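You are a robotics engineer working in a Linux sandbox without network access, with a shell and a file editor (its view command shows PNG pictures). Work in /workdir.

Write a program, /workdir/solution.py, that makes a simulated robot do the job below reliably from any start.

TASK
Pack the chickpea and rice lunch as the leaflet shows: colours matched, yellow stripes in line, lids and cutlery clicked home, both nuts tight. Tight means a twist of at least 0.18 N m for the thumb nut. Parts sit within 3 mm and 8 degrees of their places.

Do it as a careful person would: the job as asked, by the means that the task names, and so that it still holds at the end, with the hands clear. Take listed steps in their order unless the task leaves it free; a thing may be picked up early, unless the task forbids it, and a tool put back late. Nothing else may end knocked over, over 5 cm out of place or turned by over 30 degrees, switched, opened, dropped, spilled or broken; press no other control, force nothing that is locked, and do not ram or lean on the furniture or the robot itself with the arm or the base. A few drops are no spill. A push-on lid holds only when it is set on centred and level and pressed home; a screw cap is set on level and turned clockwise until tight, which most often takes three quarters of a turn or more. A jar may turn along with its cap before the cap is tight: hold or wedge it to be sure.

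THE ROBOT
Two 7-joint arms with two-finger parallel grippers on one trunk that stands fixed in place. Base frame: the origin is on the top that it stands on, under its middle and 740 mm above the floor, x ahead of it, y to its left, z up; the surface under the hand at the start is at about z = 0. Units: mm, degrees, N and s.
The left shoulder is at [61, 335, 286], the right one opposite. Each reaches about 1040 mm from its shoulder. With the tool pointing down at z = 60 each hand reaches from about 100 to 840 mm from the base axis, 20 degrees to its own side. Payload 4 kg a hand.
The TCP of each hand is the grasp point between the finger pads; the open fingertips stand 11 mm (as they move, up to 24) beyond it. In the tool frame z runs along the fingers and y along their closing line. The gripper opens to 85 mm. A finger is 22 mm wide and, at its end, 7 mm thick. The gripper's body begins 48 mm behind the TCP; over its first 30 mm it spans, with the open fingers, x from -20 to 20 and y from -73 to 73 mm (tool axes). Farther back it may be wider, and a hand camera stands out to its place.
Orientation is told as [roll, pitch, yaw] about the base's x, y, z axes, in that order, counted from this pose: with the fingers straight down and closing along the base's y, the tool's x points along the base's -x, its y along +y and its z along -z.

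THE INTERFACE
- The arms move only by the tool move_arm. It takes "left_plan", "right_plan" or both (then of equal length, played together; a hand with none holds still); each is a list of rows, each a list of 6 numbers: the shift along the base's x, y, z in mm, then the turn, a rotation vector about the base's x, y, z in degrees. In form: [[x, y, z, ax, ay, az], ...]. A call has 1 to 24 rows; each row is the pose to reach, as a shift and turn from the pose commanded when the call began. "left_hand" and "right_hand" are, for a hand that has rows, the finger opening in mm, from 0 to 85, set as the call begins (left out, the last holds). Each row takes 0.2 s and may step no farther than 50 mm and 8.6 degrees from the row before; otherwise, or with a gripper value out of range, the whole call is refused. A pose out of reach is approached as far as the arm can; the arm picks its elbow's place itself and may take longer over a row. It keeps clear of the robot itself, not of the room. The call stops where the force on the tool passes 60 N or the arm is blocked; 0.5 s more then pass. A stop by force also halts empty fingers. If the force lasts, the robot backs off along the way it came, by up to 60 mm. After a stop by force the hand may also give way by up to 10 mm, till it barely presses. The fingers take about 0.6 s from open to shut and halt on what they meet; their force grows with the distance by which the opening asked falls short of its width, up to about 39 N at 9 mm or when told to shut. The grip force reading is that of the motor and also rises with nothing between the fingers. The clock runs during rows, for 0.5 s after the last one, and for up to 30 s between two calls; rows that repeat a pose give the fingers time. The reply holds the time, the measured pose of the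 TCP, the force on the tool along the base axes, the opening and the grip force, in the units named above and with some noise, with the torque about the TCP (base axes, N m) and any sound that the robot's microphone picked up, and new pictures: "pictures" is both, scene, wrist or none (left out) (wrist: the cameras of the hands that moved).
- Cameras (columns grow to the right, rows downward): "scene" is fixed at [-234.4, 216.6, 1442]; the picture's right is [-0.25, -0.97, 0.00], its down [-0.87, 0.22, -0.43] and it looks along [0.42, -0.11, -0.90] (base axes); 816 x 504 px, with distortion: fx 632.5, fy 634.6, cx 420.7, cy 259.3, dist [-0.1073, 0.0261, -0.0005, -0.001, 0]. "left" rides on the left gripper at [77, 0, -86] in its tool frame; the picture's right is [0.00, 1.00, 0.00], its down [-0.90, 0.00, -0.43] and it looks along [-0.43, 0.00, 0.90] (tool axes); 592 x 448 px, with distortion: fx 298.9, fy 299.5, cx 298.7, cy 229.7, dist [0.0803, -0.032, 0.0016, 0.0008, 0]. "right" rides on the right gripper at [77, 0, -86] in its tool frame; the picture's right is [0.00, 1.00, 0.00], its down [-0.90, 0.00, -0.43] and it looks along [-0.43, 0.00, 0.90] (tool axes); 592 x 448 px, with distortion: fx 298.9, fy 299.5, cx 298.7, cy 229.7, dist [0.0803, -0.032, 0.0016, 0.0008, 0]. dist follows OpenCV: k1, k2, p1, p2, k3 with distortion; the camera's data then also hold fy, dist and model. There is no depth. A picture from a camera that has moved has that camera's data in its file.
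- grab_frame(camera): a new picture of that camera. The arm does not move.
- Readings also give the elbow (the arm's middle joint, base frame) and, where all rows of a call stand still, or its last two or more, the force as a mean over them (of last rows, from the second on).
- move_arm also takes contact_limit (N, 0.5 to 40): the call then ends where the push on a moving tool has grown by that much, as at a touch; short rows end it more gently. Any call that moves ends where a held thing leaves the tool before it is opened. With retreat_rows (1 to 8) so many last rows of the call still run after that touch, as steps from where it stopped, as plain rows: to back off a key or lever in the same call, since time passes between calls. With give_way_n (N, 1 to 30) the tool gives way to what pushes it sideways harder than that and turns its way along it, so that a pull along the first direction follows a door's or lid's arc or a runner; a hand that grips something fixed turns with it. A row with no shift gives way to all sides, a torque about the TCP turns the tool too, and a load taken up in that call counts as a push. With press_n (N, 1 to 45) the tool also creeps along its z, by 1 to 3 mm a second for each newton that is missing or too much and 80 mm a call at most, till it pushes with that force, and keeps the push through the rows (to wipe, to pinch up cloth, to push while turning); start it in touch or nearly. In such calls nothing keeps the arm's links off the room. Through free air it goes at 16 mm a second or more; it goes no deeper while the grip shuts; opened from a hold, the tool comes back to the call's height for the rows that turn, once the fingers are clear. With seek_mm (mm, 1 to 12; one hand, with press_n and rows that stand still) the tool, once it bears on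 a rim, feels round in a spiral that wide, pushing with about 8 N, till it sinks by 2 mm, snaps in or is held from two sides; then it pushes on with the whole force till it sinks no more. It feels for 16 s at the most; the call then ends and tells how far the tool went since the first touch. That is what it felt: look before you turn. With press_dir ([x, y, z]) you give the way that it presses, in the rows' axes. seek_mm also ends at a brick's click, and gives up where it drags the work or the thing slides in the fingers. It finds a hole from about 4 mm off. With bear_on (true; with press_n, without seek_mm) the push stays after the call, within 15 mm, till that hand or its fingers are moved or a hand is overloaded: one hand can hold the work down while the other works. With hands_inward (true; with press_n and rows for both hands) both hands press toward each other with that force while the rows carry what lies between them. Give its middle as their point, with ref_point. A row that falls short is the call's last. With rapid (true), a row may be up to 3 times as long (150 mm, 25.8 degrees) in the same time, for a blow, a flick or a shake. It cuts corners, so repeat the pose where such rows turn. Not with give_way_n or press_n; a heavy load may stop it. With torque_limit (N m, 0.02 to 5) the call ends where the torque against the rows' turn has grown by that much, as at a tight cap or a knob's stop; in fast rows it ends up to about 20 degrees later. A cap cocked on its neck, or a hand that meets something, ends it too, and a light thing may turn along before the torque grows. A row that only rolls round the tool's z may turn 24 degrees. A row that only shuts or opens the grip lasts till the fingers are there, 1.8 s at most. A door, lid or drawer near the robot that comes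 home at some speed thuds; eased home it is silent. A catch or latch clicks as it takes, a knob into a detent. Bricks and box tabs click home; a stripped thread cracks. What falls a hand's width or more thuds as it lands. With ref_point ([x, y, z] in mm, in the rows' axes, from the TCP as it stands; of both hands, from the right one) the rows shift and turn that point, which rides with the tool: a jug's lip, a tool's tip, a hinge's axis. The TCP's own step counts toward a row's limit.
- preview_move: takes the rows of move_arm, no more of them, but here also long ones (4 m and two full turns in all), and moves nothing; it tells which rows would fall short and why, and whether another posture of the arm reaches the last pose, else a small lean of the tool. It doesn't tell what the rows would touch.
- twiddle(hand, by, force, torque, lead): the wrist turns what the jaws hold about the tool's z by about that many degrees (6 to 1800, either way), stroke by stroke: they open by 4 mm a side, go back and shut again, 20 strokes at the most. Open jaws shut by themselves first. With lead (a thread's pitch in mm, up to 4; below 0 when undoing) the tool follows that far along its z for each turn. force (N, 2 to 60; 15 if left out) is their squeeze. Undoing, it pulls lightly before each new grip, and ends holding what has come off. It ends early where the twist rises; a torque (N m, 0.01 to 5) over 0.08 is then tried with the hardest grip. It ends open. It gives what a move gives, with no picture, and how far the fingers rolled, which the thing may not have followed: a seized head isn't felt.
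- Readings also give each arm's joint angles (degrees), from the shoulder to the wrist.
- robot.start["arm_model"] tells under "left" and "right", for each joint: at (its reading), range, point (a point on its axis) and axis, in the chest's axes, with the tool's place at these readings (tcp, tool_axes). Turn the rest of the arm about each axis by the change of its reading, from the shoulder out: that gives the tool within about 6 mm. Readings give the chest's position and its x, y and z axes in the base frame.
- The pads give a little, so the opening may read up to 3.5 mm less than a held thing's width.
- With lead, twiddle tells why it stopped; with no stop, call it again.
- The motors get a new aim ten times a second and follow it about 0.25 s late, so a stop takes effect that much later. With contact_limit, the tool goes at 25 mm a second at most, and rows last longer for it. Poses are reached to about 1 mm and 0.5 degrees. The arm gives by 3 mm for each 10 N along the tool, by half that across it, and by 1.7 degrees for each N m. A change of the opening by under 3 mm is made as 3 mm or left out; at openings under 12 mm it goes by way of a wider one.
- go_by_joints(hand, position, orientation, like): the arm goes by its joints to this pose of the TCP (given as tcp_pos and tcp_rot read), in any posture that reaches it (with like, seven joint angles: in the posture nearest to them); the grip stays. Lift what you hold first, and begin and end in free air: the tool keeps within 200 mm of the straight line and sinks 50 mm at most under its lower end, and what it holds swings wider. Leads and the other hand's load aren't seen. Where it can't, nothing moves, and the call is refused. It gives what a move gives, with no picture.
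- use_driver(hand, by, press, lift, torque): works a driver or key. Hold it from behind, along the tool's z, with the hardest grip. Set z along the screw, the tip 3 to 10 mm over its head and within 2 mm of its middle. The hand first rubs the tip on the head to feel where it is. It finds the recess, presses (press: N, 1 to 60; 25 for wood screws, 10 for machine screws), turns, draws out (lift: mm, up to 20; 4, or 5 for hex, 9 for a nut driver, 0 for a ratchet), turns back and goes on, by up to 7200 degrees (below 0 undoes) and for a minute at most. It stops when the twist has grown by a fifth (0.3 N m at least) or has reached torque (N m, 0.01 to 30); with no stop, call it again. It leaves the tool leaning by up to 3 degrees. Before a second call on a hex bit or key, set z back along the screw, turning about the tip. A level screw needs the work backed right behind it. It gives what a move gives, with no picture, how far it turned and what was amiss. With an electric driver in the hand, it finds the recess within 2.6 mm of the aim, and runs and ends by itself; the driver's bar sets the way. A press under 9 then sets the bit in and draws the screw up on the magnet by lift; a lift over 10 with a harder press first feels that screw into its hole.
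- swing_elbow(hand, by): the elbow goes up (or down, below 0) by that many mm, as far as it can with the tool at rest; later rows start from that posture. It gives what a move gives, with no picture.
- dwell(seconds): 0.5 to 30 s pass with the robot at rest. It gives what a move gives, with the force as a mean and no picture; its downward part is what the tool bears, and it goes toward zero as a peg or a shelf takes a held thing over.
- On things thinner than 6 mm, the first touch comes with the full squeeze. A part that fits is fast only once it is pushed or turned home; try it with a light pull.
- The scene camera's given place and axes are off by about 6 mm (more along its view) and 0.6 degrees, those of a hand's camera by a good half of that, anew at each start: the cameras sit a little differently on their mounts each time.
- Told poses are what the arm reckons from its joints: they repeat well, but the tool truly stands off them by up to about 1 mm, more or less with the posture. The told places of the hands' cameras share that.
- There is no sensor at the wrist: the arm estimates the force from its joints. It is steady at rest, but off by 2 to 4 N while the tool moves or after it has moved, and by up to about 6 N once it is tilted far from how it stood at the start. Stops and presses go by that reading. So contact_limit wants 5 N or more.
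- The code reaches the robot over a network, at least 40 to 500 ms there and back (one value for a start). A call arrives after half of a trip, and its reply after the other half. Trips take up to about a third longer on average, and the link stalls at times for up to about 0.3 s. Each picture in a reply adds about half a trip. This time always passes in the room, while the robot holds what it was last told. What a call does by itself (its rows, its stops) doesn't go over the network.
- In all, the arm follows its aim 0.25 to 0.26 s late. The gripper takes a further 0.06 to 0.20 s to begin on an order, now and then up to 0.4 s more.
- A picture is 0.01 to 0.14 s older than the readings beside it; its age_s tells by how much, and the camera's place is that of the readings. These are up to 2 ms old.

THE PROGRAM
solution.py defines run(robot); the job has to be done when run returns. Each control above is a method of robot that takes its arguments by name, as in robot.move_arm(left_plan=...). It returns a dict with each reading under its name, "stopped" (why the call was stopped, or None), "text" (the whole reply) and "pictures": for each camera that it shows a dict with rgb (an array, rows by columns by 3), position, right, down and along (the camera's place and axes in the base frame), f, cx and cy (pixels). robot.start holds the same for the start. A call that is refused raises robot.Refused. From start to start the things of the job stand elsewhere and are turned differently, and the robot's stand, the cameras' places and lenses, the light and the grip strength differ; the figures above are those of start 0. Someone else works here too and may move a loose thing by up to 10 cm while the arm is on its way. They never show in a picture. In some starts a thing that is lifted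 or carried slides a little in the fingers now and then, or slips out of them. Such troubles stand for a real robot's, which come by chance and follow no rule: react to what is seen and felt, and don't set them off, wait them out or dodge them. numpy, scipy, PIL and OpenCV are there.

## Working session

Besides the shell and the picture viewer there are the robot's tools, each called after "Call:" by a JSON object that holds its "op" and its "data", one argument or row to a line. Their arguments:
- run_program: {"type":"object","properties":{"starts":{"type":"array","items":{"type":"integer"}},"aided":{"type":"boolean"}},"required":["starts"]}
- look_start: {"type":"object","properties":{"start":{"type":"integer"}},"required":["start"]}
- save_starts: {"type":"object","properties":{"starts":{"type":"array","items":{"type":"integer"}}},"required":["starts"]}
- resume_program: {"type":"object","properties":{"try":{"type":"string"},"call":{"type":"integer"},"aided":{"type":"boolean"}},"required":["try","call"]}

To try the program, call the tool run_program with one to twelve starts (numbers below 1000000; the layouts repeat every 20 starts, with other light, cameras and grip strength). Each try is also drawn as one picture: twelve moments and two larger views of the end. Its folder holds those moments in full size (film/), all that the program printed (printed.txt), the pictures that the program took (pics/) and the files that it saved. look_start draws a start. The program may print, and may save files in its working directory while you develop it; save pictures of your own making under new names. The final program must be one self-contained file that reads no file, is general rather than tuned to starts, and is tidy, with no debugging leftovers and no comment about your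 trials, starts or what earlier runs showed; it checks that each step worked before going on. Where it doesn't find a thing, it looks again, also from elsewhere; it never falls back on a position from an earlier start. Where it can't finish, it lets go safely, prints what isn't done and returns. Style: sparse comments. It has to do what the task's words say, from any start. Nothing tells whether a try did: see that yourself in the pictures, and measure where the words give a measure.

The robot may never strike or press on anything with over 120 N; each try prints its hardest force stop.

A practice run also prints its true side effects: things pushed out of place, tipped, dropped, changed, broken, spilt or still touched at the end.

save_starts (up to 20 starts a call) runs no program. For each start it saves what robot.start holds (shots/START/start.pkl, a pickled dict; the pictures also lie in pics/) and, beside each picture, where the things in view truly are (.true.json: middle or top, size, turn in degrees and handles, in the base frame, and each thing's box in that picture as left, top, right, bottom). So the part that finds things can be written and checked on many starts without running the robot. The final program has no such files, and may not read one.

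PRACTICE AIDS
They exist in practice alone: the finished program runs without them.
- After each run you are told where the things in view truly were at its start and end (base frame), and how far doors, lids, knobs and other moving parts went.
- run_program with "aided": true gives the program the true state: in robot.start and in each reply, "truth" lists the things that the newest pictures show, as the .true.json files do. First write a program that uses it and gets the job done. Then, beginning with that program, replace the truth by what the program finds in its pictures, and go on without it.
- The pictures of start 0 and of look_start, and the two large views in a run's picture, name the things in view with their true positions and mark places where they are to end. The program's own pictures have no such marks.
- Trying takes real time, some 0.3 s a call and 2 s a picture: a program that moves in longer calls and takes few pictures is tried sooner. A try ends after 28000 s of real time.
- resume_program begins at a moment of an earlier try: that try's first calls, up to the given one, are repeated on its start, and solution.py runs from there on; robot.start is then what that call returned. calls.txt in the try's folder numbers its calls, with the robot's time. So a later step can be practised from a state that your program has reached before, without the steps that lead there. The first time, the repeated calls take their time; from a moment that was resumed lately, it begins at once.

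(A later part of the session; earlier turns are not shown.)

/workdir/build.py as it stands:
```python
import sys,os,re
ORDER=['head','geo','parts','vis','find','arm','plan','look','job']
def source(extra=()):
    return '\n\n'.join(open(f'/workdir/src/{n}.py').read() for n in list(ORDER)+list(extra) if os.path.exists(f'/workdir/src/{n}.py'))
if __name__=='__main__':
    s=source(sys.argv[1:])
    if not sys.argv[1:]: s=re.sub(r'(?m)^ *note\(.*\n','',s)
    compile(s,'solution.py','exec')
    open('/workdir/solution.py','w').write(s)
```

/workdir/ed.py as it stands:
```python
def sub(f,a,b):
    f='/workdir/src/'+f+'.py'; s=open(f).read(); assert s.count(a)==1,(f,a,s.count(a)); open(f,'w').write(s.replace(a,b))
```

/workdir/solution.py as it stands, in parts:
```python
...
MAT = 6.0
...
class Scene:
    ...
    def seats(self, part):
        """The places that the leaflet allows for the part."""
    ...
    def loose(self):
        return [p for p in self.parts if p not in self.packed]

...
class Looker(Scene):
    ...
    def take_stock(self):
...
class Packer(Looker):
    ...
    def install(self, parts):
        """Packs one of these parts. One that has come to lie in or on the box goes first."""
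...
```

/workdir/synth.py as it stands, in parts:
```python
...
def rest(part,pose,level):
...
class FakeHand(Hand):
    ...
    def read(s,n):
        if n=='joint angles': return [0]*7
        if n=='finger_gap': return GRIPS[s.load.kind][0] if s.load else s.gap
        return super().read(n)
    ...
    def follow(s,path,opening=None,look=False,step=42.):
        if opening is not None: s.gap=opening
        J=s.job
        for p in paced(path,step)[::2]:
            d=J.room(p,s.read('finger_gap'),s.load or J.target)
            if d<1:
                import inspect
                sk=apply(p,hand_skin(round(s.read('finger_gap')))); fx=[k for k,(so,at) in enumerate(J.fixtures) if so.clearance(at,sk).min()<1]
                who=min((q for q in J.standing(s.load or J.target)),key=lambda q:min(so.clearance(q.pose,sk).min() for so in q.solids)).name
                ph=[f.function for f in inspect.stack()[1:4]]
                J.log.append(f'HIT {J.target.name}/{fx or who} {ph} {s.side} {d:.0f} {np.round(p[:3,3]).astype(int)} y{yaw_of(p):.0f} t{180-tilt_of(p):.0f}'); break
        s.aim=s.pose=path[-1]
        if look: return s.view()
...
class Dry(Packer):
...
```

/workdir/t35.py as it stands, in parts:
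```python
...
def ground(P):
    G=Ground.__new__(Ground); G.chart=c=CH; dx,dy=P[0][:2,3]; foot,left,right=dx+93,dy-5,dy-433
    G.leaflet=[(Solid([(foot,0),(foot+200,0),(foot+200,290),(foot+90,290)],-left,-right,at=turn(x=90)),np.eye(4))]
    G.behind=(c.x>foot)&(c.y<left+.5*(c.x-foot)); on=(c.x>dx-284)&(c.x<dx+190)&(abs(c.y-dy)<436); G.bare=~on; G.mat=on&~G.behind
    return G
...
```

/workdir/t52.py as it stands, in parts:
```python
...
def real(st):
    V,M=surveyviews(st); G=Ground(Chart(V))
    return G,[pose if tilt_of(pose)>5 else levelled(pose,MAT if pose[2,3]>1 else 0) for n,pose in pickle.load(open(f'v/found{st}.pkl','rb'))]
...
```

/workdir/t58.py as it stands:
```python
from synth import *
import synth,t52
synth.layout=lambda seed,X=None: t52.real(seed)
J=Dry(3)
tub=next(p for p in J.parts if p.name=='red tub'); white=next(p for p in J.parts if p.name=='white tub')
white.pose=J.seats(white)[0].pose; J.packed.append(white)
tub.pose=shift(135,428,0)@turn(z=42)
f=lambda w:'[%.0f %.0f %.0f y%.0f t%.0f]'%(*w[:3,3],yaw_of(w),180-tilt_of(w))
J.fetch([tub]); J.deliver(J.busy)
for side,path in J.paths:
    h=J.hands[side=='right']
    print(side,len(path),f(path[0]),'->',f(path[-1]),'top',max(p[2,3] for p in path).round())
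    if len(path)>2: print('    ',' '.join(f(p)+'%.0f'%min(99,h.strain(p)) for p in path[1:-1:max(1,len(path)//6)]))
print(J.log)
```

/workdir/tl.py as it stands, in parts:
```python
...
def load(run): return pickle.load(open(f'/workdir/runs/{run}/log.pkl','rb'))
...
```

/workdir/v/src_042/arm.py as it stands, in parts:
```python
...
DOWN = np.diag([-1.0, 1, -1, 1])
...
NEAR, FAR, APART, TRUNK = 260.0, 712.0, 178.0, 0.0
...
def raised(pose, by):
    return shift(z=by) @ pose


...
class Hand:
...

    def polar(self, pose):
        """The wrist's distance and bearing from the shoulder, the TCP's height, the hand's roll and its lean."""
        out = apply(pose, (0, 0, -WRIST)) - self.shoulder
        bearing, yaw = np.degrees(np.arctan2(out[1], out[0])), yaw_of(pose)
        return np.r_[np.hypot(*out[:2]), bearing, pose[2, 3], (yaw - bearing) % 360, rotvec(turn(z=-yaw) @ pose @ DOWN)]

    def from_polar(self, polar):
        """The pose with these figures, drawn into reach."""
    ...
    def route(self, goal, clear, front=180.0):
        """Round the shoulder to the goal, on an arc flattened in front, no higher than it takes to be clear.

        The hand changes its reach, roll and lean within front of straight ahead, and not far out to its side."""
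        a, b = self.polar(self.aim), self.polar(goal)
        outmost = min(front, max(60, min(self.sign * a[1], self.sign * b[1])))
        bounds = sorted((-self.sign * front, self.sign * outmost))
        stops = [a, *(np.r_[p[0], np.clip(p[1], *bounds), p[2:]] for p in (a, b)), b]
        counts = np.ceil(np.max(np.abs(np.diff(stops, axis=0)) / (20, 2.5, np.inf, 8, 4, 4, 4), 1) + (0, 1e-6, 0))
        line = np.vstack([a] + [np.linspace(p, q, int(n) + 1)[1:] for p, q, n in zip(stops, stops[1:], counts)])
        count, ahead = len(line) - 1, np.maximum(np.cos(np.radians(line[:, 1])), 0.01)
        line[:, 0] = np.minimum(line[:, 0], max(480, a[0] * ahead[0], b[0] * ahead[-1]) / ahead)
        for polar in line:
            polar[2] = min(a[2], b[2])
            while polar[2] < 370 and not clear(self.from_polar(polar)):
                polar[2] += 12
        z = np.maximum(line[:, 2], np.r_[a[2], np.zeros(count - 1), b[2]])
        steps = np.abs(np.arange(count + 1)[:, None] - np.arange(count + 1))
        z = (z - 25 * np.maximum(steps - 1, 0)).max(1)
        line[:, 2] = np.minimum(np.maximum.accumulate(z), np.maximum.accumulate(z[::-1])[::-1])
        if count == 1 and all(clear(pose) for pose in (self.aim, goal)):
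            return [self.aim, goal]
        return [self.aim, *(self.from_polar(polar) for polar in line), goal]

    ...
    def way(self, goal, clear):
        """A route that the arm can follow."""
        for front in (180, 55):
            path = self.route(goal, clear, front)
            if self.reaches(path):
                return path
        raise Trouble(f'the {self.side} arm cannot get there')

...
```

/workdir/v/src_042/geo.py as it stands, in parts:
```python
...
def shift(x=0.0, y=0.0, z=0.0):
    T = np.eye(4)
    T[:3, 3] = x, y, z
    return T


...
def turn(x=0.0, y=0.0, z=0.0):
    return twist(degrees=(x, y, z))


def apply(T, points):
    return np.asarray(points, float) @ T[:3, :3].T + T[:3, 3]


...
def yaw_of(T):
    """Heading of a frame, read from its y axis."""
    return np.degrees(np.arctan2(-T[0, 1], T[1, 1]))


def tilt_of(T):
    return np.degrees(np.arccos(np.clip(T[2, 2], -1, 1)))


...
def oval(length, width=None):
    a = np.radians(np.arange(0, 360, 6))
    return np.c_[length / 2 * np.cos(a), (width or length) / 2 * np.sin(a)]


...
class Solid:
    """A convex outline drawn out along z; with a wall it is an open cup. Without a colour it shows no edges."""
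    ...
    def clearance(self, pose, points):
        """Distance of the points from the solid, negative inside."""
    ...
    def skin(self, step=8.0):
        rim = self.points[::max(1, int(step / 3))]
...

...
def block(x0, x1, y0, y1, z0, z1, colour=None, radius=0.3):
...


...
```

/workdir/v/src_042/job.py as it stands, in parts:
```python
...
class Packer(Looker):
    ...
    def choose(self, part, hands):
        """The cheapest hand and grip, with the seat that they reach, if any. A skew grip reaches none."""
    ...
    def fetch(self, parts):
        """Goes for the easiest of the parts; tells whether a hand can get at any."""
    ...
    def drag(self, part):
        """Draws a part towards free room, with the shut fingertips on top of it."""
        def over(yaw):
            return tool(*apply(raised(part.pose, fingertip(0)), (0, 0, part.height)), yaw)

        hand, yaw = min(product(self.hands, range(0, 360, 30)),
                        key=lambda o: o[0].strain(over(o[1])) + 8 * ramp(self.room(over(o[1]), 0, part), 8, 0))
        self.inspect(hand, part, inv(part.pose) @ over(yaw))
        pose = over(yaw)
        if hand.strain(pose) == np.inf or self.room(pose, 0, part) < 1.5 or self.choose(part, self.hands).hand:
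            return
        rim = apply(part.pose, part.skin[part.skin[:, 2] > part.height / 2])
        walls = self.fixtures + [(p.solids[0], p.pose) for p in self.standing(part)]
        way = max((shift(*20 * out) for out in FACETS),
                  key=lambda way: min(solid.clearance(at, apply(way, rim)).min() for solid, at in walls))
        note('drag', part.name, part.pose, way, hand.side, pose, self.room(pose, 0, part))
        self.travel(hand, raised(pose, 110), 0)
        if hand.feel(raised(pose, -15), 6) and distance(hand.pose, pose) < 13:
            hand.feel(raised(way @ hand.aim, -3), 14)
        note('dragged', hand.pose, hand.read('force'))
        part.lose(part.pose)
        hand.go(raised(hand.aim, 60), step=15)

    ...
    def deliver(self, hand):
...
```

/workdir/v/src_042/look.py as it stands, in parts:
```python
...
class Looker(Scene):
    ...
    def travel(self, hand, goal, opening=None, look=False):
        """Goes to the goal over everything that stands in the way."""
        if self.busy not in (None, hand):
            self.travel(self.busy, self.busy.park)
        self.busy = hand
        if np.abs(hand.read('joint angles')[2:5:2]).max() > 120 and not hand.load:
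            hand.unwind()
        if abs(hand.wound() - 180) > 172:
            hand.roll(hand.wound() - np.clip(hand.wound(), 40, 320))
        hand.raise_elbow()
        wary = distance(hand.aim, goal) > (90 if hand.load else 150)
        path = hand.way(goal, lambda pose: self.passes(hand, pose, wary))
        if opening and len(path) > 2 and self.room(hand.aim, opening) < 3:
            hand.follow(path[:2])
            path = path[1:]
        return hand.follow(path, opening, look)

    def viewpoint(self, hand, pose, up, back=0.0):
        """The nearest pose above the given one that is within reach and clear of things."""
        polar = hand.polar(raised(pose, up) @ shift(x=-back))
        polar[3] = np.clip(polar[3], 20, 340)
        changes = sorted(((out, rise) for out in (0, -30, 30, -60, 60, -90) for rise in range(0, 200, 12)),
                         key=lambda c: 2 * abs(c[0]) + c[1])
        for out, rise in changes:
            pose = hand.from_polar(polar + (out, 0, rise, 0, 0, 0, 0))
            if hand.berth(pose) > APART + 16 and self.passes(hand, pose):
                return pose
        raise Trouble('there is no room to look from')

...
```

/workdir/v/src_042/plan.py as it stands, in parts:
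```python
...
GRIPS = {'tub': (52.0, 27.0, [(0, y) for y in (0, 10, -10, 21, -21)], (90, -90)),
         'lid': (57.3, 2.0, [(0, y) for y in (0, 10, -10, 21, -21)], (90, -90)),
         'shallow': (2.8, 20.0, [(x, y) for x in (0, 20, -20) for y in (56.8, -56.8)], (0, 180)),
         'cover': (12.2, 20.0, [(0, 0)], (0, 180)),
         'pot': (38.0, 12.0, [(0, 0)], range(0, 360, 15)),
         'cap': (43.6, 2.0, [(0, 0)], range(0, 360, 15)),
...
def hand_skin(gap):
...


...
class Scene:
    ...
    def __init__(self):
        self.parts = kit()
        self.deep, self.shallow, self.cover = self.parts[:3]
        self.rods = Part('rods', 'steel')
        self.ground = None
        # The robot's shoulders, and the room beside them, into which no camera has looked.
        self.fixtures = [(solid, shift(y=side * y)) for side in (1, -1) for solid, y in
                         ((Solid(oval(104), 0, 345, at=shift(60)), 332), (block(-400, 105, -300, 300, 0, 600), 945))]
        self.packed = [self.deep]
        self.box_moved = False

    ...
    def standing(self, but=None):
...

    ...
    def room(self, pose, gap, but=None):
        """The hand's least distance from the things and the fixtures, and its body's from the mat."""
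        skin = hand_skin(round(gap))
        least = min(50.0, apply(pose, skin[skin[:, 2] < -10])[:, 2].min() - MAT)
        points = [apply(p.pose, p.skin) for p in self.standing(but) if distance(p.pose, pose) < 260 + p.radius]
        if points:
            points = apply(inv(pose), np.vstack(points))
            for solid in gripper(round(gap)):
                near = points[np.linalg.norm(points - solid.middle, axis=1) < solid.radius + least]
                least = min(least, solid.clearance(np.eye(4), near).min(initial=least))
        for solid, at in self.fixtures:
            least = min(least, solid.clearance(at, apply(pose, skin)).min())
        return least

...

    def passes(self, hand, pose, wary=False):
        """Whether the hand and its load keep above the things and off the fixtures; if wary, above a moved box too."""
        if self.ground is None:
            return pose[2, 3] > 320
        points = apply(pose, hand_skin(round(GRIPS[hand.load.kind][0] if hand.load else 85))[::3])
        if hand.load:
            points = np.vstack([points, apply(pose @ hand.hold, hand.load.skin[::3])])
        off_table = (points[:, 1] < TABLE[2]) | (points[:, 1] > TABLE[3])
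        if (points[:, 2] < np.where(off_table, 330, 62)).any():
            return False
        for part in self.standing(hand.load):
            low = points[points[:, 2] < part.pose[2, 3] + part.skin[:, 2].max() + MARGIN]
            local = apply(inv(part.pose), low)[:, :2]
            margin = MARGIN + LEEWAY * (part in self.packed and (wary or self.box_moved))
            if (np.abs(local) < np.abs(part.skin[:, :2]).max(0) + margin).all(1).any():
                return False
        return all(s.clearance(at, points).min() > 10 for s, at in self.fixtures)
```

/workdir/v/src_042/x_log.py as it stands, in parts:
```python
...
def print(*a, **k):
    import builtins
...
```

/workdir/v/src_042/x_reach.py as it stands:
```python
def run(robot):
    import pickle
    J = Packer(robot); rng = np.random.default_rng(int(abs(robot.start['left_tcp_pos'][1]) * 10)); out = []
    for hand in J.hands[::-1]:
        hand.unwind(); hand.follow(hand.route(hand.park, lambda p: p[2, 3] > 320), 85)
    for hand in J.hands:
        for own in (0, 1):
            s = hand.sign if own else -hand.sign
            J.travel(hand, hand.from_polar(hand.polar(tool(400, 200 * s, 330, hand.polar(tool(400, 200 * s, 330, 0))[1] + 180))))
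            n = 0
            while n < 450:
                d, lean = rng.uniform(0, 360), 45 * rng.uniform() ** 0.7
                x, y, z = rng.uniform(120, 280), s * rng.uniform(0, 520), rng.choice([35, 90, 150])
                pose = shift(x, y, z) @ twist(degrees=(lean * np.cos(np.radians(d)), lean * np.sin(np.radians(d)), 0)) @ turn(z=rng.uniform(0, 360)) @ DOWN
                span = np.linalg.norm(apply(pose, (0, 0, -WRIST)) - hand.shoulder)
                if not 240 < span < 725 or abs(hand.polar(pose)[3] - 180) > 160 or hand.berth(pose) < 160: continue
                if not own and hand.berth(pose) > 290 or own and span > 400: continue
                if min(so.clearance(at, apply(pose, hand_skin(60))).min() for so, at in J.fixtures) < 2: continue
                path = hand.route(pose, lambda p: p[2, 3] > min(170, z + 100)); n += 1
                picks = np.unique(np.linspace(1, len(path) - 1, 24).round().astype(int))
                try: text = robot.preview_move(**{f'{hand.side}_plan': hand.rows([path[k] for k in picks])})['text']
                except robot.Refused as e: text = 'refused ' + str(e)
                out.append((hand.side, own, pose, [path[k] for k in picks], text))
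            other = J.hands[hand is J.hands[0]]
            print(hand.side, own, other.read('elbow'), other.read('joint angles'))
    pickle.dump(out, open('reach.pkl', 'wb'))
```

```bash
cd /workdir && export OMP_NUM_THREADS=1 OPENBLAS_NUM_THREADS=1 && cat > t59.py <<'E'
"""parts set near a shoulder: how high do the routes climb?  t59.py a b"""
from synth import *
import synth,t52
from scipy.spatial import cKDTree
REAL={st:t52.real(st) for st in (3,6,11)}
f=lambda w:'[%.0f %.0f %.0f y%.0f t%.0f]'%(*w[:3,3],yaw_of(w),180-tilt_of(w))
def case(seed):
    r=np.random.default_rng(seed); st=(3,6,11)[seed%3]
    synth.layout=lambda s,X=None: REAL[st]
    J=Dry(st); name=['red tub','white lid','red tub','fork','nut','green cap','blue pot'][seed%7]
    part=next(p for p in J.parts if p.name==name)
    while True:
        side=1 if part.kind in('tub','lid') else r.choice([1,-1])
        a=np.radians(r.uniform(-65,65)); d=r.uniform(85,140)
        T=shift(60+d*np.cos(a),332*side+d*np.sin(a),0)@turn(z=r.uniform(0,360)); w=apply(T,part.skin)[:,:2]
        if np.hypot(*(w-(60,332*side)).T).min()>62 and T[0,3]>95: break
    for p in J.standing(part):
        if cKDTree(apply(p.pose,p.skin)[:,:2]).query(w)[0].min()<15: p.pose=shift(2000,2000)@p.pose
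    part.pose=rest(part,T,J.ground.level)
    c=J.choose(part,J.hands)
    if not c.hand: return f'{seed} {name} {f(T@DOWN)} NOGRIP'
    try:
        J.fetch([part]); J.set_aside=True; J.deliver(J.busy); ok=''
    except Trouble as t: ok=str(t)
    tops=[int(max(p[2,3] for p in path)) for s,path in J.paths if len(path)>2][1:]
    ends=[int(path[-1][2,3]) for s,path in J.paths][:2]
    return f"{seed} {name} {f(T@DOWN)} {c.hand.side[0]} {f(part.last@c.skew@c.grip) if part.last is not None else ''} views {ends} tops {tops} {ok} {[l for l in J.log if not l.startswith('down')]}"
if __name__=='__main__':
    for l in Pool(2).imap(case,range(int(sys.argv[1]),int(sys.argv[2]))): print(l,flush=True)
E
time python3 t59.py 0 42 > v/near_old.txt; cut -c1-190 v/near_old.txt
```

```text
0 red tub [155 363 0 y15 t0] r [166 336 52 y-75 t25] views [147, 115] tops [147, 352, 209]  []
1 white lid [197 336 0 y52 t0] r [198 335 30 y142 t20] views [155, 86] tops [155, 187]  []
2 red tub [131 238 0 y-98 t0] r [138 237 53 y172 t20] views [177, 109] tops [177, 209]  []
3 fork [167 -405 0 y-150 t0] l [189 -390 29 y30 t22] views [122, 92] tops [122, 186]  []
4 nut [199 -328 0 y29 t0] l [201 -327 29 y-151 t20] views [154, 85] tops [154, 378]  []
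5 green cap [147 -259 0 y103 t0] l [149 -258 33 y-152 t20] views [158, 89] tops [158, 189]  []
6 blue pot [159 295 0 y135 t0] r [163 289 34 y120 t20] views [158, 90] tops [158, 190]  []
7 red tub [189 370 0 y-81 t0] l [206 372 53 y-171 t20] views [177, 109] tops [177, 209]  []
8 white lid [189 279 0 y115 t0] r [190 279 30 y-155 t20] views [203, 86] tops [203, 127]  []
9 red tub [127 407 0 y-143 t0] r [150 382 49 y-53 t42] views [130, 114] tops [130, 360, 205]  []
10 fork [163 -412 0 y54 t0] l [156 -422 33 y54 t40] views [114, 99] tops [114, 333, 334]  ["HIT fork/[5] ['travel', 'inspect', 'fetch'] left -0 [615 460 378] y172 t14"]
11 nut [178 332 0 y10 t0] r [180 330 35 y145 t20] views [160, 91] tops [160, 192]  []
12 green cap [110 -251 0 y65 t0] l [112 -250 27 y-130 t20] views [152, 83] tops [152, 183]  []
13 blue pot [150 -238 0 y94 t0] l [149 -231 40 y94 t20] views [134, 102] tops [134, 100]  []
14 red tub [137 404 0 y-107 t0] r [146 399 51 y163 t31] views [375, 105] tops [381, 375]  ["HIT red tub/[0] ['travel', 'put_down', 'deliver'] right -3 [135 365 223] y163 t31"]
15 white lid [178 387 0 y124 t0] l [182 390 31 y-146 t30] views [163, 85] tops [163, 187]  []
16 red tub [167 348 0 y34 t0] r [183 325 53 y-56 t20] views [147, 115] tops [147, 209]  []
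17 fork [134 -288 0 y91 t0] l [137 -281 35 y91 t31] views [122, 99] tops [358, 191]  []
18 nut [148 -284 0 y30 t0] l [153 -284 30 y180 t25] views [159, 86] tops [159, 187]  []
19 green cap [117 -250 0 y22 t0] l [116 -246 31 y-144 t22] views [157, 87] tops [157, 296]  []
20 blue pot [151 -340 0 y-172 t0] l [160 -341 37 y-141 t24] views [343, 93] tops [343, 194]  []
21 red tub [155 402 0 y-104 t0] r [165 398 51 y166 t31] views [375, 105] tops [381, 375]  []
22 white lid [164 370 0 y-4 t0] l [164 378 30 y86 t40] views [111, 96] tops [111, 96, 187]  []
23 red tub [169 383 0 y46 t0] r [189 364 53 y-44 t20] views [147, 115] tops [147, 209]  []
24 fork [175 349 0 y-45 t0] r  views [] tops [] there is no room to look from []
25 nut [101 -420 0 y132 t0] r  views [197] tops [] there is no room to look from []
26 green cap [133 -382 0 y-103 t0] l [141 -377 26 y32 t40] views [107, 92] tops [107, 374, 375]  ["HIT green cap/[2] ['travel', 'grasp', 'fetch'] left -10 [ 131 -372  337] y32 t40", "HIT gre
27 blue pot [144 294 0 y116 t0] r [149 289 34 y131 t20] views [278, 90] tops [278, 190]  []
28 red tub [153 428 0 y-84 t0] l [164 429 51 y-174 t30] views [183, 106] tops [183, 208]  []
29 white lid [163 307 0 y8 t0] r [164 302 31 y-82 t30] views [118, 95] tops [354, 187]  []
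30 red tub [185 359 0 y-48 t0] r [188 355 53 y-138 t15] views [343, 161] tops [353, 161, 210]  []
31 fork [128 -433 0 y170 t0] r [157 -439 35 y170 t30] views [167, 89] tops [167, 371]  []
32 nut [164 -315 0 y116 t0] l [167 -314 35 y-154 t20] views [268, 91] tops [271, 192]  []
33 green cap [193 -311 0 y92 t0] l [195 -315 31 y-148 t17] views [295, 88] tops [295, 187]  []
34 blue pot [125 406 0 y-126 t0] r [137 397 36 y-36 t40] views [116, 102] tops [116, 371, 372]  ["HIT blue pot/[5] ['travel', 'inspect', 'fetch'] right -1 [ 618 -397  381] y-158 t16", "HIT b
35 red tub [163 292 0 y-23 t0] r [167 291 53 y-113 t15] views [163, 113] tops [305, 210]  []
36 white lid [140 261 0 y-38 t0] r [128 243 30 y-128 t21] views [124, 93] tops [124, 354, 187]  []
37 red tub [169 386 0 y25 t0] r [180 361 53 y-65 t20] views [147, 271] tops [279, 352, 209]  []
38 fork [165 265 0 y-132 t0] r [185 278 32 y-132 t15] views [142, 92] tops [142, 189]  []
39 nut [152 -324 0 y110 t0] l [158 -320 29 y-145 t30] views [161, 84] tops [161, 186]  []
40 green cap [184 -274 0 y21 t0] l [190 -274 29 y157 t14] views [148, 86] tops [148, 269]  []
41 blue pot [135 -279 0 y-62 t0] l [141 -274 40 y-137 t20] views [164, 96] tops [164, 196]  []
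real	0m46.474s
user	1m28.955s
sys	0m0.341s
```

```bash
cd /workdir && export OMP_NUM_THREADS=1 OPENBLAS_NUM_THREADS=1 && python3 - <<'E'
from ed import sub
sub('plan','''        # The robot's shoulders, and the room beside them, into which no camera has looked.
        self.fixtures = [(solid, shift(y=side * y)) for side in (1, -1) for solid, y in
                         ((Solid(oval(104), 0, 345, at=shift(60)), 332), (block(-400, 105, -300, 300, 0, 600), 945))]
''','''        self.shoulders = [(Solid(oval(104), 0, 345), shift(60, y)) for y in (332, -332)]
        # No camera has looked into the room beside the robot.
        self.fixtures = [(block(-400, 105, -300, 300, 0, 600), shift(y=y)) for y in (945, -945)]
''')
sub('plan','''        for solid, at in self.fixtures:
            least''','''        for solid, at in self.shoulders + self.fixtures:
            least''')
sub('job','walls = self.fixtures + [','walls = self.shoulders + self.fixtures + [')
sub('plan','''    def passes(self, hand, pose, wary=False):
        """Whether the hand and its load keep above the things and off the fixtures; if wary, above a moved box too."""
        if self.ground is None:
            return pose[2, 3] > 320
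        points = apply(pose, hand_skin(round(GRIPS[hand.load.kind][0] if hand.load else 85))[::3])
        if hand.load:
            points = np.vstack([points, apply(pose @ hand.hold, hand.load.skin[::3])])
''','''    def shoulder_room(self, hand, pose, gap=85):
        points = hand.skin(pose, gap)
        return min(solid.clearance(at, points).min() for solid, at in self.shoulders)

    def passes(self, hand, pose, wary=False, gap=85, least=10.0):
        """Whether the hand and its load keep above the things and off the fixtures; if wary, above a moved box too."""
        if self.ground is None:
            return pose[2, 3] > 320
        points = hand.skin(pose, 85)[::3]
''')
sub('plan','''        return all(s.clearance(at, points).min() > 10 for s, at in self.fixtures)''',
'''        return (all(solid.clearance(at, points).min() > 10 for solid, at in self.fixtures)
                and self.shoulder_room(hand, pose, gap) > least)''')
sub('arm','''    def polar(self, pose):''','''    def skin(self, pose, gap):
        """Points on the hand and its load."""
        if not self.load:
            return apply(pose, hand_skin(round(gap)))
        return apply(pose, np.vstack([hand_skin(round(GRIPS[self.load.kind][0])), apply(self.hold, self.load.skin)]))

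    def polar(self, pose):''')
sub('arm','''        for polar in line:
            polar[2] = min(a[2], b[2])
''','''        for polar in line:
            polar[2] = min(a[2], b[2])
            polar[0] -= max(0, self.from_polar(polar)[0, 3] - max(541, self.aim[0, 3], goal[0, 3]))
''')
sub('look','''        path = hand.way(goal, lambda pose: self.passes(hand, pose, wary))
''','''        gap = hand.read('finger_gap') if opening is None else opening
        ends = [(end, self.shoulder_room(hand, end, gap) - 1) for end in (hand.aim, goal)]

        def clear(pose):
            """Near its ends the way may run as close to a shoulder as they lie."""
            least = min(room + np.hypot(*(pose - end)[:2, 3]) / 10 for end, room in ends)
            return self.passes(hand, pose, wary, gap, np.clip(least, 0.5, 10))

        path = hand.way(goal, clear)
''')
sub('look','''        polar = hand.polar(raised(pose, up) @ shift(x=-back))
''','''        pose = raised(pose, up) @ shift(x=-back)
        while self.shoulder_room(hand, pose) < 13:
            pose = shift(x=4) @ pose
        polar = hand.polar(pose)
''')
E
sed -i 's/enumerate(J.fixtures)/enumerate(J.shoulders+J.fixtures)/' synth.py; sed -i 's/in J.fixtures/in J.shoulders+J.fixtures/' src/x_reach.py
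python3 t58.py; time python3 t59.py 0 42 > v/near_new.txt; cut -c1-250 v/near_new.txt | awk '/HIT|no room|NOGRIP|T:/ || /[ \[]([23][0-9][0-9])[],]/' | grep -v "tops \[1[0-9][0-9], 2[01][0-9]\]" 
```

```text
right 56 [260 -750 380 y120 t0] -> [174 385 124 y-48 t40] top 380.0
     [260 -750 380 y120 t0]0 [442 -676 352 y150 t5]0 [545 -485 340 y-177 t13]0 [541 -259 184 y-144 t20]0 [545 -6 184 y-111 t27]0 [432 269 172 y-77 t34]0
right 5 [174 385 124 y-48 t40] -> [166 416 109 y-48 t40] top 124.0
     [174 385 124 y-48 t40]0 [170 401 124 y-48 t40]0 [166 416 109 y-48 t40]0
right 2 [166 416 109 y-48 t40] -> [151 411 103 y-48 t40] top 109.0
right 2 [151 411 103 y-48 t40] -> [151 411 43 y-48 t40] top 103.0
right 10 [151 411 68 y-48 t40] -> [430 352 109 y-90 t40] top 200.0
     [151 411 150 y-48 t40]0 [190 410 175 y-54 t40]0 [230 408 200 y-60 t40]0 [270 402 200 y-66 t40]0 [311 394 200 y-72 t40]0 [351 383 200 y-78 t40]0 [391 369 200 y-84 t40]0 [430 352 200 y-90 t40]0
['down red tub']
4 nut [199 -328 0 y29 t0] l [201 -327 29 y-151 t20] views [154, 85] tops [154, 378]  []
10 fork [163 -412 0 y54 t0] l [156 -422 33 y54 t40] views [114, 99] tops [114, 334]  []
11 nut [178 332 0 y10 t0] r [180 330 35 y145 t20] views [208, 91] tops [208, 192]  []
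14 red tub [137 404 0 y-107 t0] r [146 399 51 y163 t31] views [183, 105] tops [375]  ["HIT red tub/[0] ['travel', 'put_down', 'deliver'] right -3 [135 365 223] y163 t31"]
19 green cap [117 -250 0 y22 t0] l [116 -246 31 y-144 t22] views [157, 87] tops [157, 296]  []
20 blue pot [151 -340 0 y-172 t0] l [160 -341 37 y-141 t24] views [271, 93] tops [271, 194]  []
21 red tub [155 402 0 y-104 t0] r [165 398 51 y166 t31] views [183, 105] tops [375]  []
25 nut [101 -420 0 y132 t0] r  views [197] tops [] there is no room to look from []
31 fork [128 -433 0 y170 t0] r [157 -439 35 y170 t30] views [167, 89] tops [167, 371]  []
33 green cap [193 -311 0 y92 t0] l [195 -315 31 y-148 t17] views [295, 88] tops [295, 187]  []
36 white lid [140 261 0 y-38 t0] r [128 243 30 y-128 t21] views [124, 93] tops [309, 93, 187]  []
37 red tub [169 386 0 y25 t0] r [180 361 53 y-65 t20] views [147, 115] tops [209]  []
40 green cap [184 -274 0 y21 t0] l [190 -274 29 y157 t14] views [148, 86] tops [148, 269]  []
real	0m49.246s
user	1m34.638s
sys	0m0.371s
```

```bash
cd /workdir && export OMP_NUM_THREADS=1 OPENBLAS_NUM_THREADS=1 && cp v/src_042/{plan,look,job,arm}.py src/ && python3 - <<'E'
from ed import sub
sub('plan','''        # The robot's shoulders, and the room beside them, into which no camera has looked.
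        self.fixtures = [(solid, shift(y=side * y)) for side in (1, -1) for solid, y in
                         ((Solid(oval(104), 0, 345, at=shift(60)), 332), (block(-400, 105, -300, 300, 0, 600), 945))]
''','''        # No camera has looked into the room beside the shoulders.
        self.fixtures = SHOULDERS + [(block(-400, 105, -300, 300, 0, 600), shift(y=y)) for y in (945, -945)]
''')
sub('plan','''        points = apply(pose, hand_skin(round(GRIPS[hand.load.kind][0] if hand.load else 85))[::3])
        if hand.load:
            points = np.vstack([points, apply(pose @ hand.hold, hand.load.skin[::3])])
''','''        points = apply(pose, hand.skin()[::3])
''')
sub('arm','''NEAR, FAR, APART, TRUNK = 260.0, 712.0, 178.0, 0.0
''','''NEAR, FAR, APART, TRUNK = 260.0, 712.0, 178.0, 0.0
SHOULDERS = [(Solid(oval(104), 0, 345), shift(60, y)) for y in (332, -332)]
''')
sub('arm','''    def polar(self, pose):''','''    def skin(self):
        """Points on the open hand, or on the hand and its load, in the tool frame."""
        if not self.load:
            return hand_skin(85)
        return np.vstack([hand_skin(round(GRIPS[self.load.kind][0])), apply(self.hold, self.load.skin)])

    def polar(self, pose):''')
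sub('arm','''"""The pose with these figures, drawn into reach."""''','''"""The pose with these figures, drawn into reach and forward off the shoulders."""''')
sub('arm','''pose[:2, 3] - 4 * out
''','''pose[:2, 3] - 4 * out
        while pose[0, 3] < 390 and min(s.clearance(at, apply(pose, self.skin())).min() for s, at in SHOULDERS) < 12:
            pose[0, 3] += 4
''')
sub('arm','''        for polar in line:
            polar[2] = min(a[2], b[2])
''','''        for polar in line:
            polar[2] = min(a[2], b[2])
            polar[0] -= max(0, self.from_polar(polar)[0, 3] - max(541, self.aim[0, 3], goal[0, 3]))
''')
E
sed -i 's/enumerate(J.shoulders+J.fixtures)/enumerate(J.fixtures)/' synth.py; sed -i 's/in J.shoulders+J.fixtures/in J.fixtures/' src/x_reach.py
python3 t58.py; time python3 t59.py 0 84 > v/near_new.txt; cut -c1-250 v/near_new.txt | awk '/HIT|no room|NOGRIP|T:/ || /views.*[ \[](2[3-9][0-9]|3[0-9][0-9])[],]/'; python3 -c "
from lib import *
print(len(hand_skin(85)))"
```

```text
right 56 [260 -750 380 y120 t0] -> [174 385 124 y-48 t40] top 380.0
     [260 -750 380 y120 t0]0 [442 -676 352 y150 t5]0 [545 -485 340 y-177 t13]0 [541 -259 184 y-144 t20]0 [545 -6 184 y-111 t27]0 [432 269 172 y-77 t34]0
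right 5 [174 385 124 y-48 t40] -> [166 416 109 y-48 t40] top 124.0
     [174 385 124 y-48 t40]0 [170 401 124 y-48 t40]0 [166 416 109 y-48 t40]0
right 4 [166 416 109 y-48 t40] -> [151 411 103 y-48 t40] top 109.0
     [166 416 109 y-48 t40]0 [167 411 109 y-48 t40]0
right 2 [151 411 103 y-48 t40] -> [151 411 43 y-48 t40] top 103.0
right 10 [151 411 68 y-48 t40] -> [430 352 109 y-90 t40] top 200.0
     [155 411 150 y-48 t40]0 [190 410 175 y-54 t40]0 [230 408 200 y-60 t40]0 [270 402 200 y-66 t40]0 [311 394 200 y-72 t40]0 [351 383 200 y-78 t40]0 [391 369 200 y-84 t40]0 [430 352 200 y-90 t40]0
['down red tub']
4 nut [199 -328 0 y29 t0] l [201 -327 29 y-151 t20] views [154, 85] tops [154, 378]  []
10 fork [163 -412 0 y54 t0] l [156 -422 33 y54 t40] views [114, 99] tops [114, 99, 334]  []
19 green cap [117 -250 0 y22 t0] l [116 -246 31 y-144 t22] views [157, 87] tops [157, 296]  []
25 nut [101 -420 0 y132 t0] r [106 -429 34 y117 t40] views [197, 172] tops [197, 334, 335]  []
33 green cap [193 -311 0 y92 t0] l [195 -315 31 y-148 t17] views [295, 88] tops [295, 187]  []
40 green cap [184 -274 0 y21 t0] l [190 -274 29 y157 t14] views [148, 86] tops [148, 269]  []
46 nut [117 -414 0 y-136 t0] r [123 -423 34 y119 t40] views [185, 160] tops [185, 322, 335]  []
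47 green cap [153 392 0 y37 t0] NOGRIP
52 fork [197 -316 0 y143 t0] l [219 -327 28 y144 t12] views [139, 87] tops [139, 328]  []
57 white lid [183 312 0 y105 t0] r [184 312 30 y-165 t20] views [263, 86] tops [263, 187]  []
62 blue pot [168 400 0 y104 t0] NOGRIP
63 red tub [198 351 0 y71 t0] r [222 343 53 y161 t10] views [303, 111] tops [303, 210]  []
64 white lid [121 428 0 y24 t0] NOGRIP
67 nut [135 -417 0 y107 t0] l [142 -409 34 y-133 t40] views [173, 88] tops [173, 94, 323]  []
70 red tub [180 299 0 y116 t0] r [202 309 53 y-154 t10] views [315, 255] tops [315, 255, 210]  []
71 white lid [152 361 0 y16 t0] NOGRIP
73 fork [149 -244 0 y29 t0] l [131 -254 34 y-151 t20] views [159, 90] tops [159, 335]  []
82 green cap [127 -262 0 y-7 t0] l [123 -257 33 y-128 t24] views [157, 89] tops [157, 297]  []
1406
real	1m43.705s
user	3m21.316s
sys	0m0.471s
```

```bash
cd /workdir && export OMP_NUM_THREADS=1 OPENBLAS_NUM_THREADS=1 && (python3 t52.py $(seq 0 19) > v/dry.txt 2>&1 &) ; cat > src/x_moved.py <<'E'
_P4 = Packer
class Packer(_P4):
    def pack(s):
        white = next(p for p in s.parts if p.name == 'white tub')
        white.pose = shift(474, 202, 10) @ turn(z=-90)
        review = s.review
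        s.review = lambda views, parts: review(views, [p for p in parts if p is not white])
        gather = s.gather
        def first(chart, far=False):
            if s.deep.pose is None: s.deep.pose = shift(473, 160, MAT) @ turn(z=-90)
            gather(chart, far)
        s.gather = first
        s.take_stock()
        white.pose = s.seats(white)[0].pose; s.packed.append(white)
        s.install([p for p in s.loose() if p.kind == 'tub'])
_run2 = run
def run(robot):
    robot.start.setdefault('pictures', dict()).update(robot.grab_frame(camera='scene')['pictures'])
    _run2(robot)
E
python3 build.py x_log x_moved
```

```text
(no output)
```

Call:
{"op": "resume_program", "data": {
  "try": "043_start143",
  "call": 125
}}

```text
start 143: the program ran to its end; ended at 662 s after 219 calls; force stops 0; side effects: none; picture: runs/044_start143/film.png
truly, at the start (base frame, mm): deep lunch tier middle [473.0, 160.0, 70.0], turned -90.0 degrees; rice tub middle [277.0, 572.0, 29.0], turned -121.0 degrees; chickpea tub middle [181.0, 373.0, 28.0], turned 54.0 degrees; shallow lunch tier middle [556.0, 509.0, 28.0], turned 171.0 degrees; cilantro pot middle [226.0, -156.0, 21.0], turned -174.0 degrees; lemon pot middle [383.0, 187.0, 21.0], turned 0.0 degrees; yogurt pot middle [344.0, -267.0, 21.0], turned -176.0 degrees; chili pot middle [182.0, 175.0, 19.0], turned -3.0 degrees; lunch box cover middle [475.0, -140.0, 24.0], turned -90.0 degrees; rice tub lid middle [305.0, 285.0, 12.0], turned -92.0 degrees; chickpea tub lid middle [305.0, 373.0, 12.0], turned -92.0 degrees; green pot cap middle [249.0, 29.0, 12.0], turned -173.0 degrees; yellow pot cap middle [184.0, -272.0, 9.0], turned -82.0 degrees; blue pot cap middle [318.0, -81.0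, 12.0], turned 118.0 degrees; orange pot cap middle [187.0, -80.0, 11.0], turned 74.0 degrees; lunch spoon middle [259.0, 163.0, 12.0], turned 90.0 degrees
truly, at the end (base frame, mm): deep lunch tier middle [473.0, 160.0, 70.0], turned -90.0 degrees; rice tub middle [474.0, 202.0, 33.0], turned -90.0 degrees; chickpea tub middle [473.0, 118.0, 33.0], turned 90.0 degrees; shallow lunch tier middle [556.0, 509.0, 28.0], turned 171.0 degrees; cilantro pot middle [226.0, -156.0, 21.0], turned -174.0 degrees; lemon pot middle [383.0, 187.0, 21.0], turned 0.0 degrees; yogurt pot middle [344.0, -267.0, 21.0], turned -176.0 degrees; chili pot middle [182.0, 175.0, 19.0], turned -3.0 degrees; lunch box cover middle [475.0, -140.0, 24.0], turned -90.0 degrees; rice tub lid middle [305.0, 285.0, 12.0], turned -92.0 degrees; chickpea tub lid middle [305.0, 373.0, 12.0], turned -92.0 degrees; green pot cap middle [249.0, 29.0, 12.0], turned -173.0 degrees; yellow pot cap middle [184.0, -272.0, 9.0], turned -82.0 degrees; blue pot cap middle [318.0, -81.0, 12.0], turned 118.0 degrees; orange pot cap middle [187.0, -80.0, 11.0], turned 74.0 degrees; lunch spoon middle [259.0, 163.0, 12.0], turned 90.0 degrees
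Not done: the shallow is not packed; the cover is not packed; the white lid is not packed; the red lid is not packed; the orange cap is not packed; th
```

```bash
cd /workdir; sed -n '/^=====/,$p' runs/044_start143/log.txt | cut -c1-170 | head -70; grep -c "would fall short" runs/044_start143/replies.txt; grep "would fall short" runs/044_start143/replies.txt | cut -c1-420 | head; cat v/dry.txt | cut -c1-250
```

```text
===== red tub 13.89 right [0.0 -13.4 42.9 y-90.0 t40.0] 8.00 False
  view 26 call 83 right [165.8 392.5 128.1 y-48.2 t37.4] (-0.22 -0.08 0.18) [58, 63, -25, 50, -16, 59, 68]
  view 27 call 85 right [152.0 427.5 109.0 y-47.9 t38.8] (-0.17 -0.10 -0.13) [62, 69, -25, 41, -16, 61, 67]
measure red tub [126.6 429.8 0.5 y42.6 t0.4] 0.90 [126.8 429.6 0.0 y42.6 t0.0] 0.88 False
TROUBLE the right arm cannot get there
===== red tub 13.53 right [-0.0 -13.4 42.9 y90.0 t40.0] 8.00 False
  view 28 call 90 right [137.4 449.1 182.4 y132.6 t41.0] (0.20 0.08 0.15) [71, 66, 5, 31, -46, 74, -110]
  view 29 call 92 right [158.8 414.1 96.4 y132.7 t40.9] (-0.14 0.02 0.05) [69, 66, 4, 49, -49, 63, -95]
measure red tub [126.5 430.1 0.2 y42.2 t0.4] 0.63 [126.1 430.7 0.0 y42.2 t0.0] 0.63 False
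TROUBLE the right arm cannot get there
===== red tub 14.91 right [-0.0 -31.4 45.0 y90.0 t30.0] 8.00 False
  view 30 call 96 right [167.8 395.9 177.5 y132.0 t30.8] (-0.18 0.15 0.17) [72, 61, 10, 38, -40, 78, -110]
  view 31 call 98 right [166.2 402.1 98.3 y132.6 t30.8] (0.12 -0.13 -0.14) [72, 66, 9, 40, -41, 71, -106]
measure red tub [126.6 430.3 0.3 y42.5 t0.4] 0.67 [126.0 430.5 0.0 y42.6 t0.0] 0.67 False
TROUBLE the right arm cannot get there
===== red tub 14.99 right [0.0 -31.4 45.0 y-90.0 t30.0] 8.00 False
  view 32 call 103 right [172.6 377.8 133.0 y-47.4 t31.0] (-0.09 -0.07 0.19) [60, 63, -26, 46, -8, 65, 63]
  view 33 call 105 right [160.3 415.2 109.2 y-47.5 t30.6] (0.23 0.18 0.04) [64, 70, -24, 34, -7, 69, 61]
measure red tub [127.1 429.3 0.6 y42.5 t0.7] 0.91 [126.7 429.5 0.0 y42.5 t0.0] 0.89 False
TROUBLE the right arm cannot get there
===== red tub 15.72 right [0.0 -13.4 42.9 y-90.0 t40.0] 8.00 False
  view 34 call 109 right [165.2 392.8 125.4 y-47.6 t39.8] (-0.19 0.13 0.06) [56, 64, -29, 52, -14, 56, 70]
  view 35 call 111 right [152.8 427.5 108.7 y-47.6 t40.1] (0.07 0.06 -0.15) [60, 69, -28, 43, -14, 58, 68]
measure red tub [126.8 429.8 0.5 y42.5 t0.4] 0.92 [127.0 429.6 0.0 y42.5 t0.0] 0.89 False
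TROUBLE the right arm cannot get there
===== red tub 15.88 right [-0.0 -3.4 42.9 y90.0 t40.0] 8.00 False
  view 36 call 117 right [126.4 456.0 181.8 y132.4 t40.9] (0.04 -0.12 -0.18) [75, 66, 16, 31, -56, 75, -109]
  view 37 call 119 right [156.3 421.2 96.2 y132.3 t40.7] (0.17 -0.25 -0.10) [73, 66, 15, 47, -60, 67, -94]
measure red tub [127.1 430.1 0.4 y42.2 t0.6] 0.64 [126.1 430.6 0.0 y42.2 t0.0] 0.63 False
TROUBLE the right arm cannot get there
===== red tub 16.29 right [-0.0 -34.4 42.9 y90.0 t40.0] 0.00 False
  view 38 call 123 right [157.4 430.6 182.1 y132.0 t40.0] (-0.33 -0.07 0.11) [75, 58, 17, 50, -56, 64, -94]
  view 39 call 125 right [171.9 399.3 95.9 y132.5 t39.7] (0.24 0.27 -0.12) [73, 60, 14, 62, -61, 57, -80]
measure red tub [126.2 430.3 0.3 y42.4 t0.7] 0.70 [125.8 430.8 0.0 y42.4 t0.0] 0.69 False
TROUBLE the right arm cannot get there
===== red tub 16.57 left [-0.0 -23.4 42.9 y90.0 t40.0] 15.00 False
  view 40 call 134 left [130.5 446.3 180.2 y132.4 t42.0] (0.17 0.07 -0.13) [-15, 16, -15, 138, 26, 67, 34]
  view 41 call 136 left [156.4 406.2 96.3 y132.0 t42.4] (-0.23 -0.40 0.11) [-6, 35, -16, 138, 28, 54, 17]
measure red tub [126.9 429.2 0.5 y42.2 t0.6] 0.69 [125.9 430.5 0.0 y42.1 t0.0] 0.65 False
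  view 42 call 142 left [146.7 413.3 42.0 y131.8 t41.8] (1.99 -1.09 -1.22) [-4, 45, -11, 140, 37, 41, 9]
before [-0.1 1.7 -0.0 y0.1 t0.1] 0.53 False 2.58
grip red tub 57.60 30.30 [-1.2, 0.2, 2.0]
  view 43 call 143 left [146.7 413.2 42.8 y132.0 t41.8] (1.99 -1.19 -0.42) [-4, 45, -11, 141, 37, 41, 9]
held (-2.10 -0.17 1.23)
put down red tub [355.2 525.8 48.5 y-90.4 t40.1]
===== red tub 2.09 left [0.0 -21.0 47.8 y90.0 t0.0] 0.00 True
  view 44 call 153 left [359.6 472.6 163.8 y-90.4 t0.1] (0.26 -0.12 0.00) [-4, 15, 26, 120, -9, 46, -53]
  view 45 call 155 left [355.3 529.2 112.6 y-91.7 t0.7] (-0.14 0.20 -0.20) [-15, 24, 24, 121, -15, 38, -39]
measure red tub [354.3 497.6 5.4 y177.9 t0.1] 0.72 [354.3 497.9 6.0 y178.0 t0.0] 0.75 True
  view 46 call 161 left [355.1 518.4 53.6 y-92.1 t0.2] (0.02 -0.46 -0.19) [-19, 32, 19, 124, -21, 27, -34]
before [0.3 0.7 0.0 y-0.1 t0.0] 0.64 False 0.50
grip red tub 51.90 31.40 [-0.7, 0.4, -0.3]
  view 47 call 162 left [354.6 518.5 53.9 y-92.1 t0.1] (-0.48 -0.36 0.11) [-19, 31, 19, 124, -21, 27, -34]
held (-0.20 0.25 0.04)
  view 48 call 165 left [434.8 117.7 204.1 y-179.8 t0.4] (0.19 -0.15 0.22) [27, 22, -3, 99, 1, 59, -31]
hold 0.58 (-0.33 0.02 -0.08) 0.63 (0.03 0.03 -0.42) 0.43 0.67
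box [474.0 160.3 6.0 y-90.2 t0.0] [-0.5 0.6 0.0 y-0.0 t0.0] 0.62
  view 49 call 167 left [494.4 118.3 71.8 y-179.8 t0.2] (-0.33 -0.10 -0.02) [25, 40, -2, 97, 2, 44, -28]
hold 0.18 (-1.40 0.64 -0.00) 0.36 (3.43 0.02 1.84) 4.59 0.67
put down red tub [351.7 500.3 54.1 y-179.8 t4.4]
===== red tub 2.32 left [0.0 -21.0 47.8 y90.0 t0.0] 0.00 True
  view 50 call 175 left [306.8 499.8 163.8 y179.8 t0.0] (0.17 -0.32 0.00) [-30, 11, 6, 125, -2, 44, 37]
  view 51 call 177 left [361.9 499.7 112.2 y179.3 t0.4] (0.05 -0.18 -0.26) [-26, 22, 4, 122, -3, 36, 34]
measure red tub [331.0 501.2 5.7 y89.2 t1.1] 0.76 [330.8 500.6 6.0 y89.3 t0.0] 0.73 True
  view 52 call 183 left [351.7 500.8 53.6 y179.2 t0.1] (-0.05 0.50 -0.18) [-28, 30, 3, 126, -4, 24, 35]
before [-0.1 1.0 0.0 y0.3 t0.0] 0.64 False 0.53
grip red tub 51.90 30.60 [0.8, 0.8, -0.2]
  view 53 call 184 left [351.8 500.7 53.7 y179.2 t0.1] (0.05 0.40 -0.08) [-28, 30, 3, 126, -4, 24, 35]
held (-1.02 0.26 -0.11)
  call 187 move_arm stopped in row 7 (left hand): the held thing left the tool; the commanded pose is now the measured one []
14
86 preview_move {} => right hand would fall short: row 3 (row 3: the arm would meet the robot's body; short by 12.0 mm and 0.0 degrees; no clear posture reaches the last pose from here)
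87 preview_move {} => right hand would fall short: row 15 (row 15: the arm would meet the robot's body; short by 11.0 mm and 0.0 degrees; no clear posture reaches the last pose from here)
93 preview_move {} => right hand would fall short: row 3 (row 3: the arm would meet the robot's body; short by 13.0 mm and 0.0 degrees; no clear posture reaches the last pose from here)
94 preview_move {} => right hand would fall short: row 15 (row 15: the arm would meet the robot's body; short by 13.0 mm and 0.0 degrees; no clear posture reaches the last pose from here)
99 preview_move {} => right hand would fall short: row 3 (row 3: the arm would meet the robot's body; short by 9.0 mm and 0.0 degrees; no clear posture reaches the last pose from here)
100 preview_move {} => right hand would fall short: row 16 (row 16: the arm would meet the robot's body; short by 9.0 mm and 0.0 degrees; no clear posture reaches the last pose from here)
106 preview_move {} => right hand would fall short: row 6 (row 6: the arm would meet the robot's body; short by 13.0 mm and 0.0 degrees; no clear posture reaches the last pose from here; it does with the tool turned by [2.0, 13.0, 7.0] degrees about the base axes)
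107 preview_move {} => right hand would fall short: row 19 (row 19: the arm would meet the robot's body; short by 13.0 mm and 0.0 degrees; no clear posture reaches the last pose from here; it does with the tool turned by [2.0, 13.0, 7.0] degrees about the base axes)
113 preview_move {} => right hand would fall short: row 3 (row 3: the arm would meet the robot's body; short by 14.0 mm and 0.0 degrees; no clear posture reaches the last pose from here)
114 preview_move {} => right hand would fall short: row 16 (row 16: the arm would meet the robot's body; short by 14.0 mm and 0.0 degrees; no clear posture reaches the last pose from here)
0 ok rows 1821 {'counter': (161, (260, 750, 380)), 'sheet': (115, (260, 750, 380)), 'carton': (35, (422, -635, 341))} down nut 52s
1 ok rows 1721 {'counter': (121, (295, 597, 164)), 'sheet': (115, (260, 750, 380)), 'carton': (36, (306, -716, 342))} down nut 45s
2 ok rows 1800 {'counter': (70, (186, 504, 147)), 'sheet': (77, (186, 504, 147)), 'carton': (36, (306, -716, 342))} down nut 48s
3 ok rows 1764 {'counter': (102, (255, 582, 164)), 'sheet': (115, (260, 750, 380)), 'carton': (36, (306, -716, 342))} down nut 51s
4 ok rows 1659 {'counter': (102, (266, 632, 164)), 'sheet': (115, (260, 750, 380)), 'carton': (36, (306, -716, 342))} down nut 47s
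5 ok rows 1902 {'counter': (69, (221, 599, 167)), 'sheet': (110, (221, 599, 167)), 'carton': (36, (306, -716, 342))} down nut 47s
6 ok rows 1846 {'counter': (40, (221, 692, 114)), 'sheet': (72, (221, 692, 114)), 'carton': (36, (306, -716, 342))} down nut 63s
7 ok rows 1798 {'counter': (103, (259, 596, 164)), 'sheet': (115, (260, 750, 380)), 'carton': (35, (428, -633, 341))} down nut 43s
8 ok rows 1807 {'counter': (89, (256, 607, 164)), 'sheet': (115, (260, 750, 380)), 'carton': (36, (306, -716, 342))} down nut 51s
9 ok rows 1641 {'counter': (137, (305, 604, 158)), 'sheet': (115, (260, 750, 380)), 'carton': (36, (306, -716, 342))} down nut 71s
10 ok rows 1805 {'counter': (36, (192, 644, 164)), 'sheet': (71, (192, 644, 164)), 'carton': (35, (398, -639, 341))} down nut 76s
11 ok rows 1824 {'counter': (55, (214, 571, 112)), 'sheet': (114, (214, 571, 112)), 'carton': (36, (306, -716, 342))}  57s
12 ok rows 1753 {'counter': (26, (190, 639, 164)), 'sheet': (66, (190, 639, 164)), 'carton': (36, (306, -716, 342))} down nut 54s
13 ok rows 1698 {'counter': (102, (309, 619, 110)), 'sheet': (115, (260, 750, 380)), 'carton': (36, (306, -716, 342))}  56s
```

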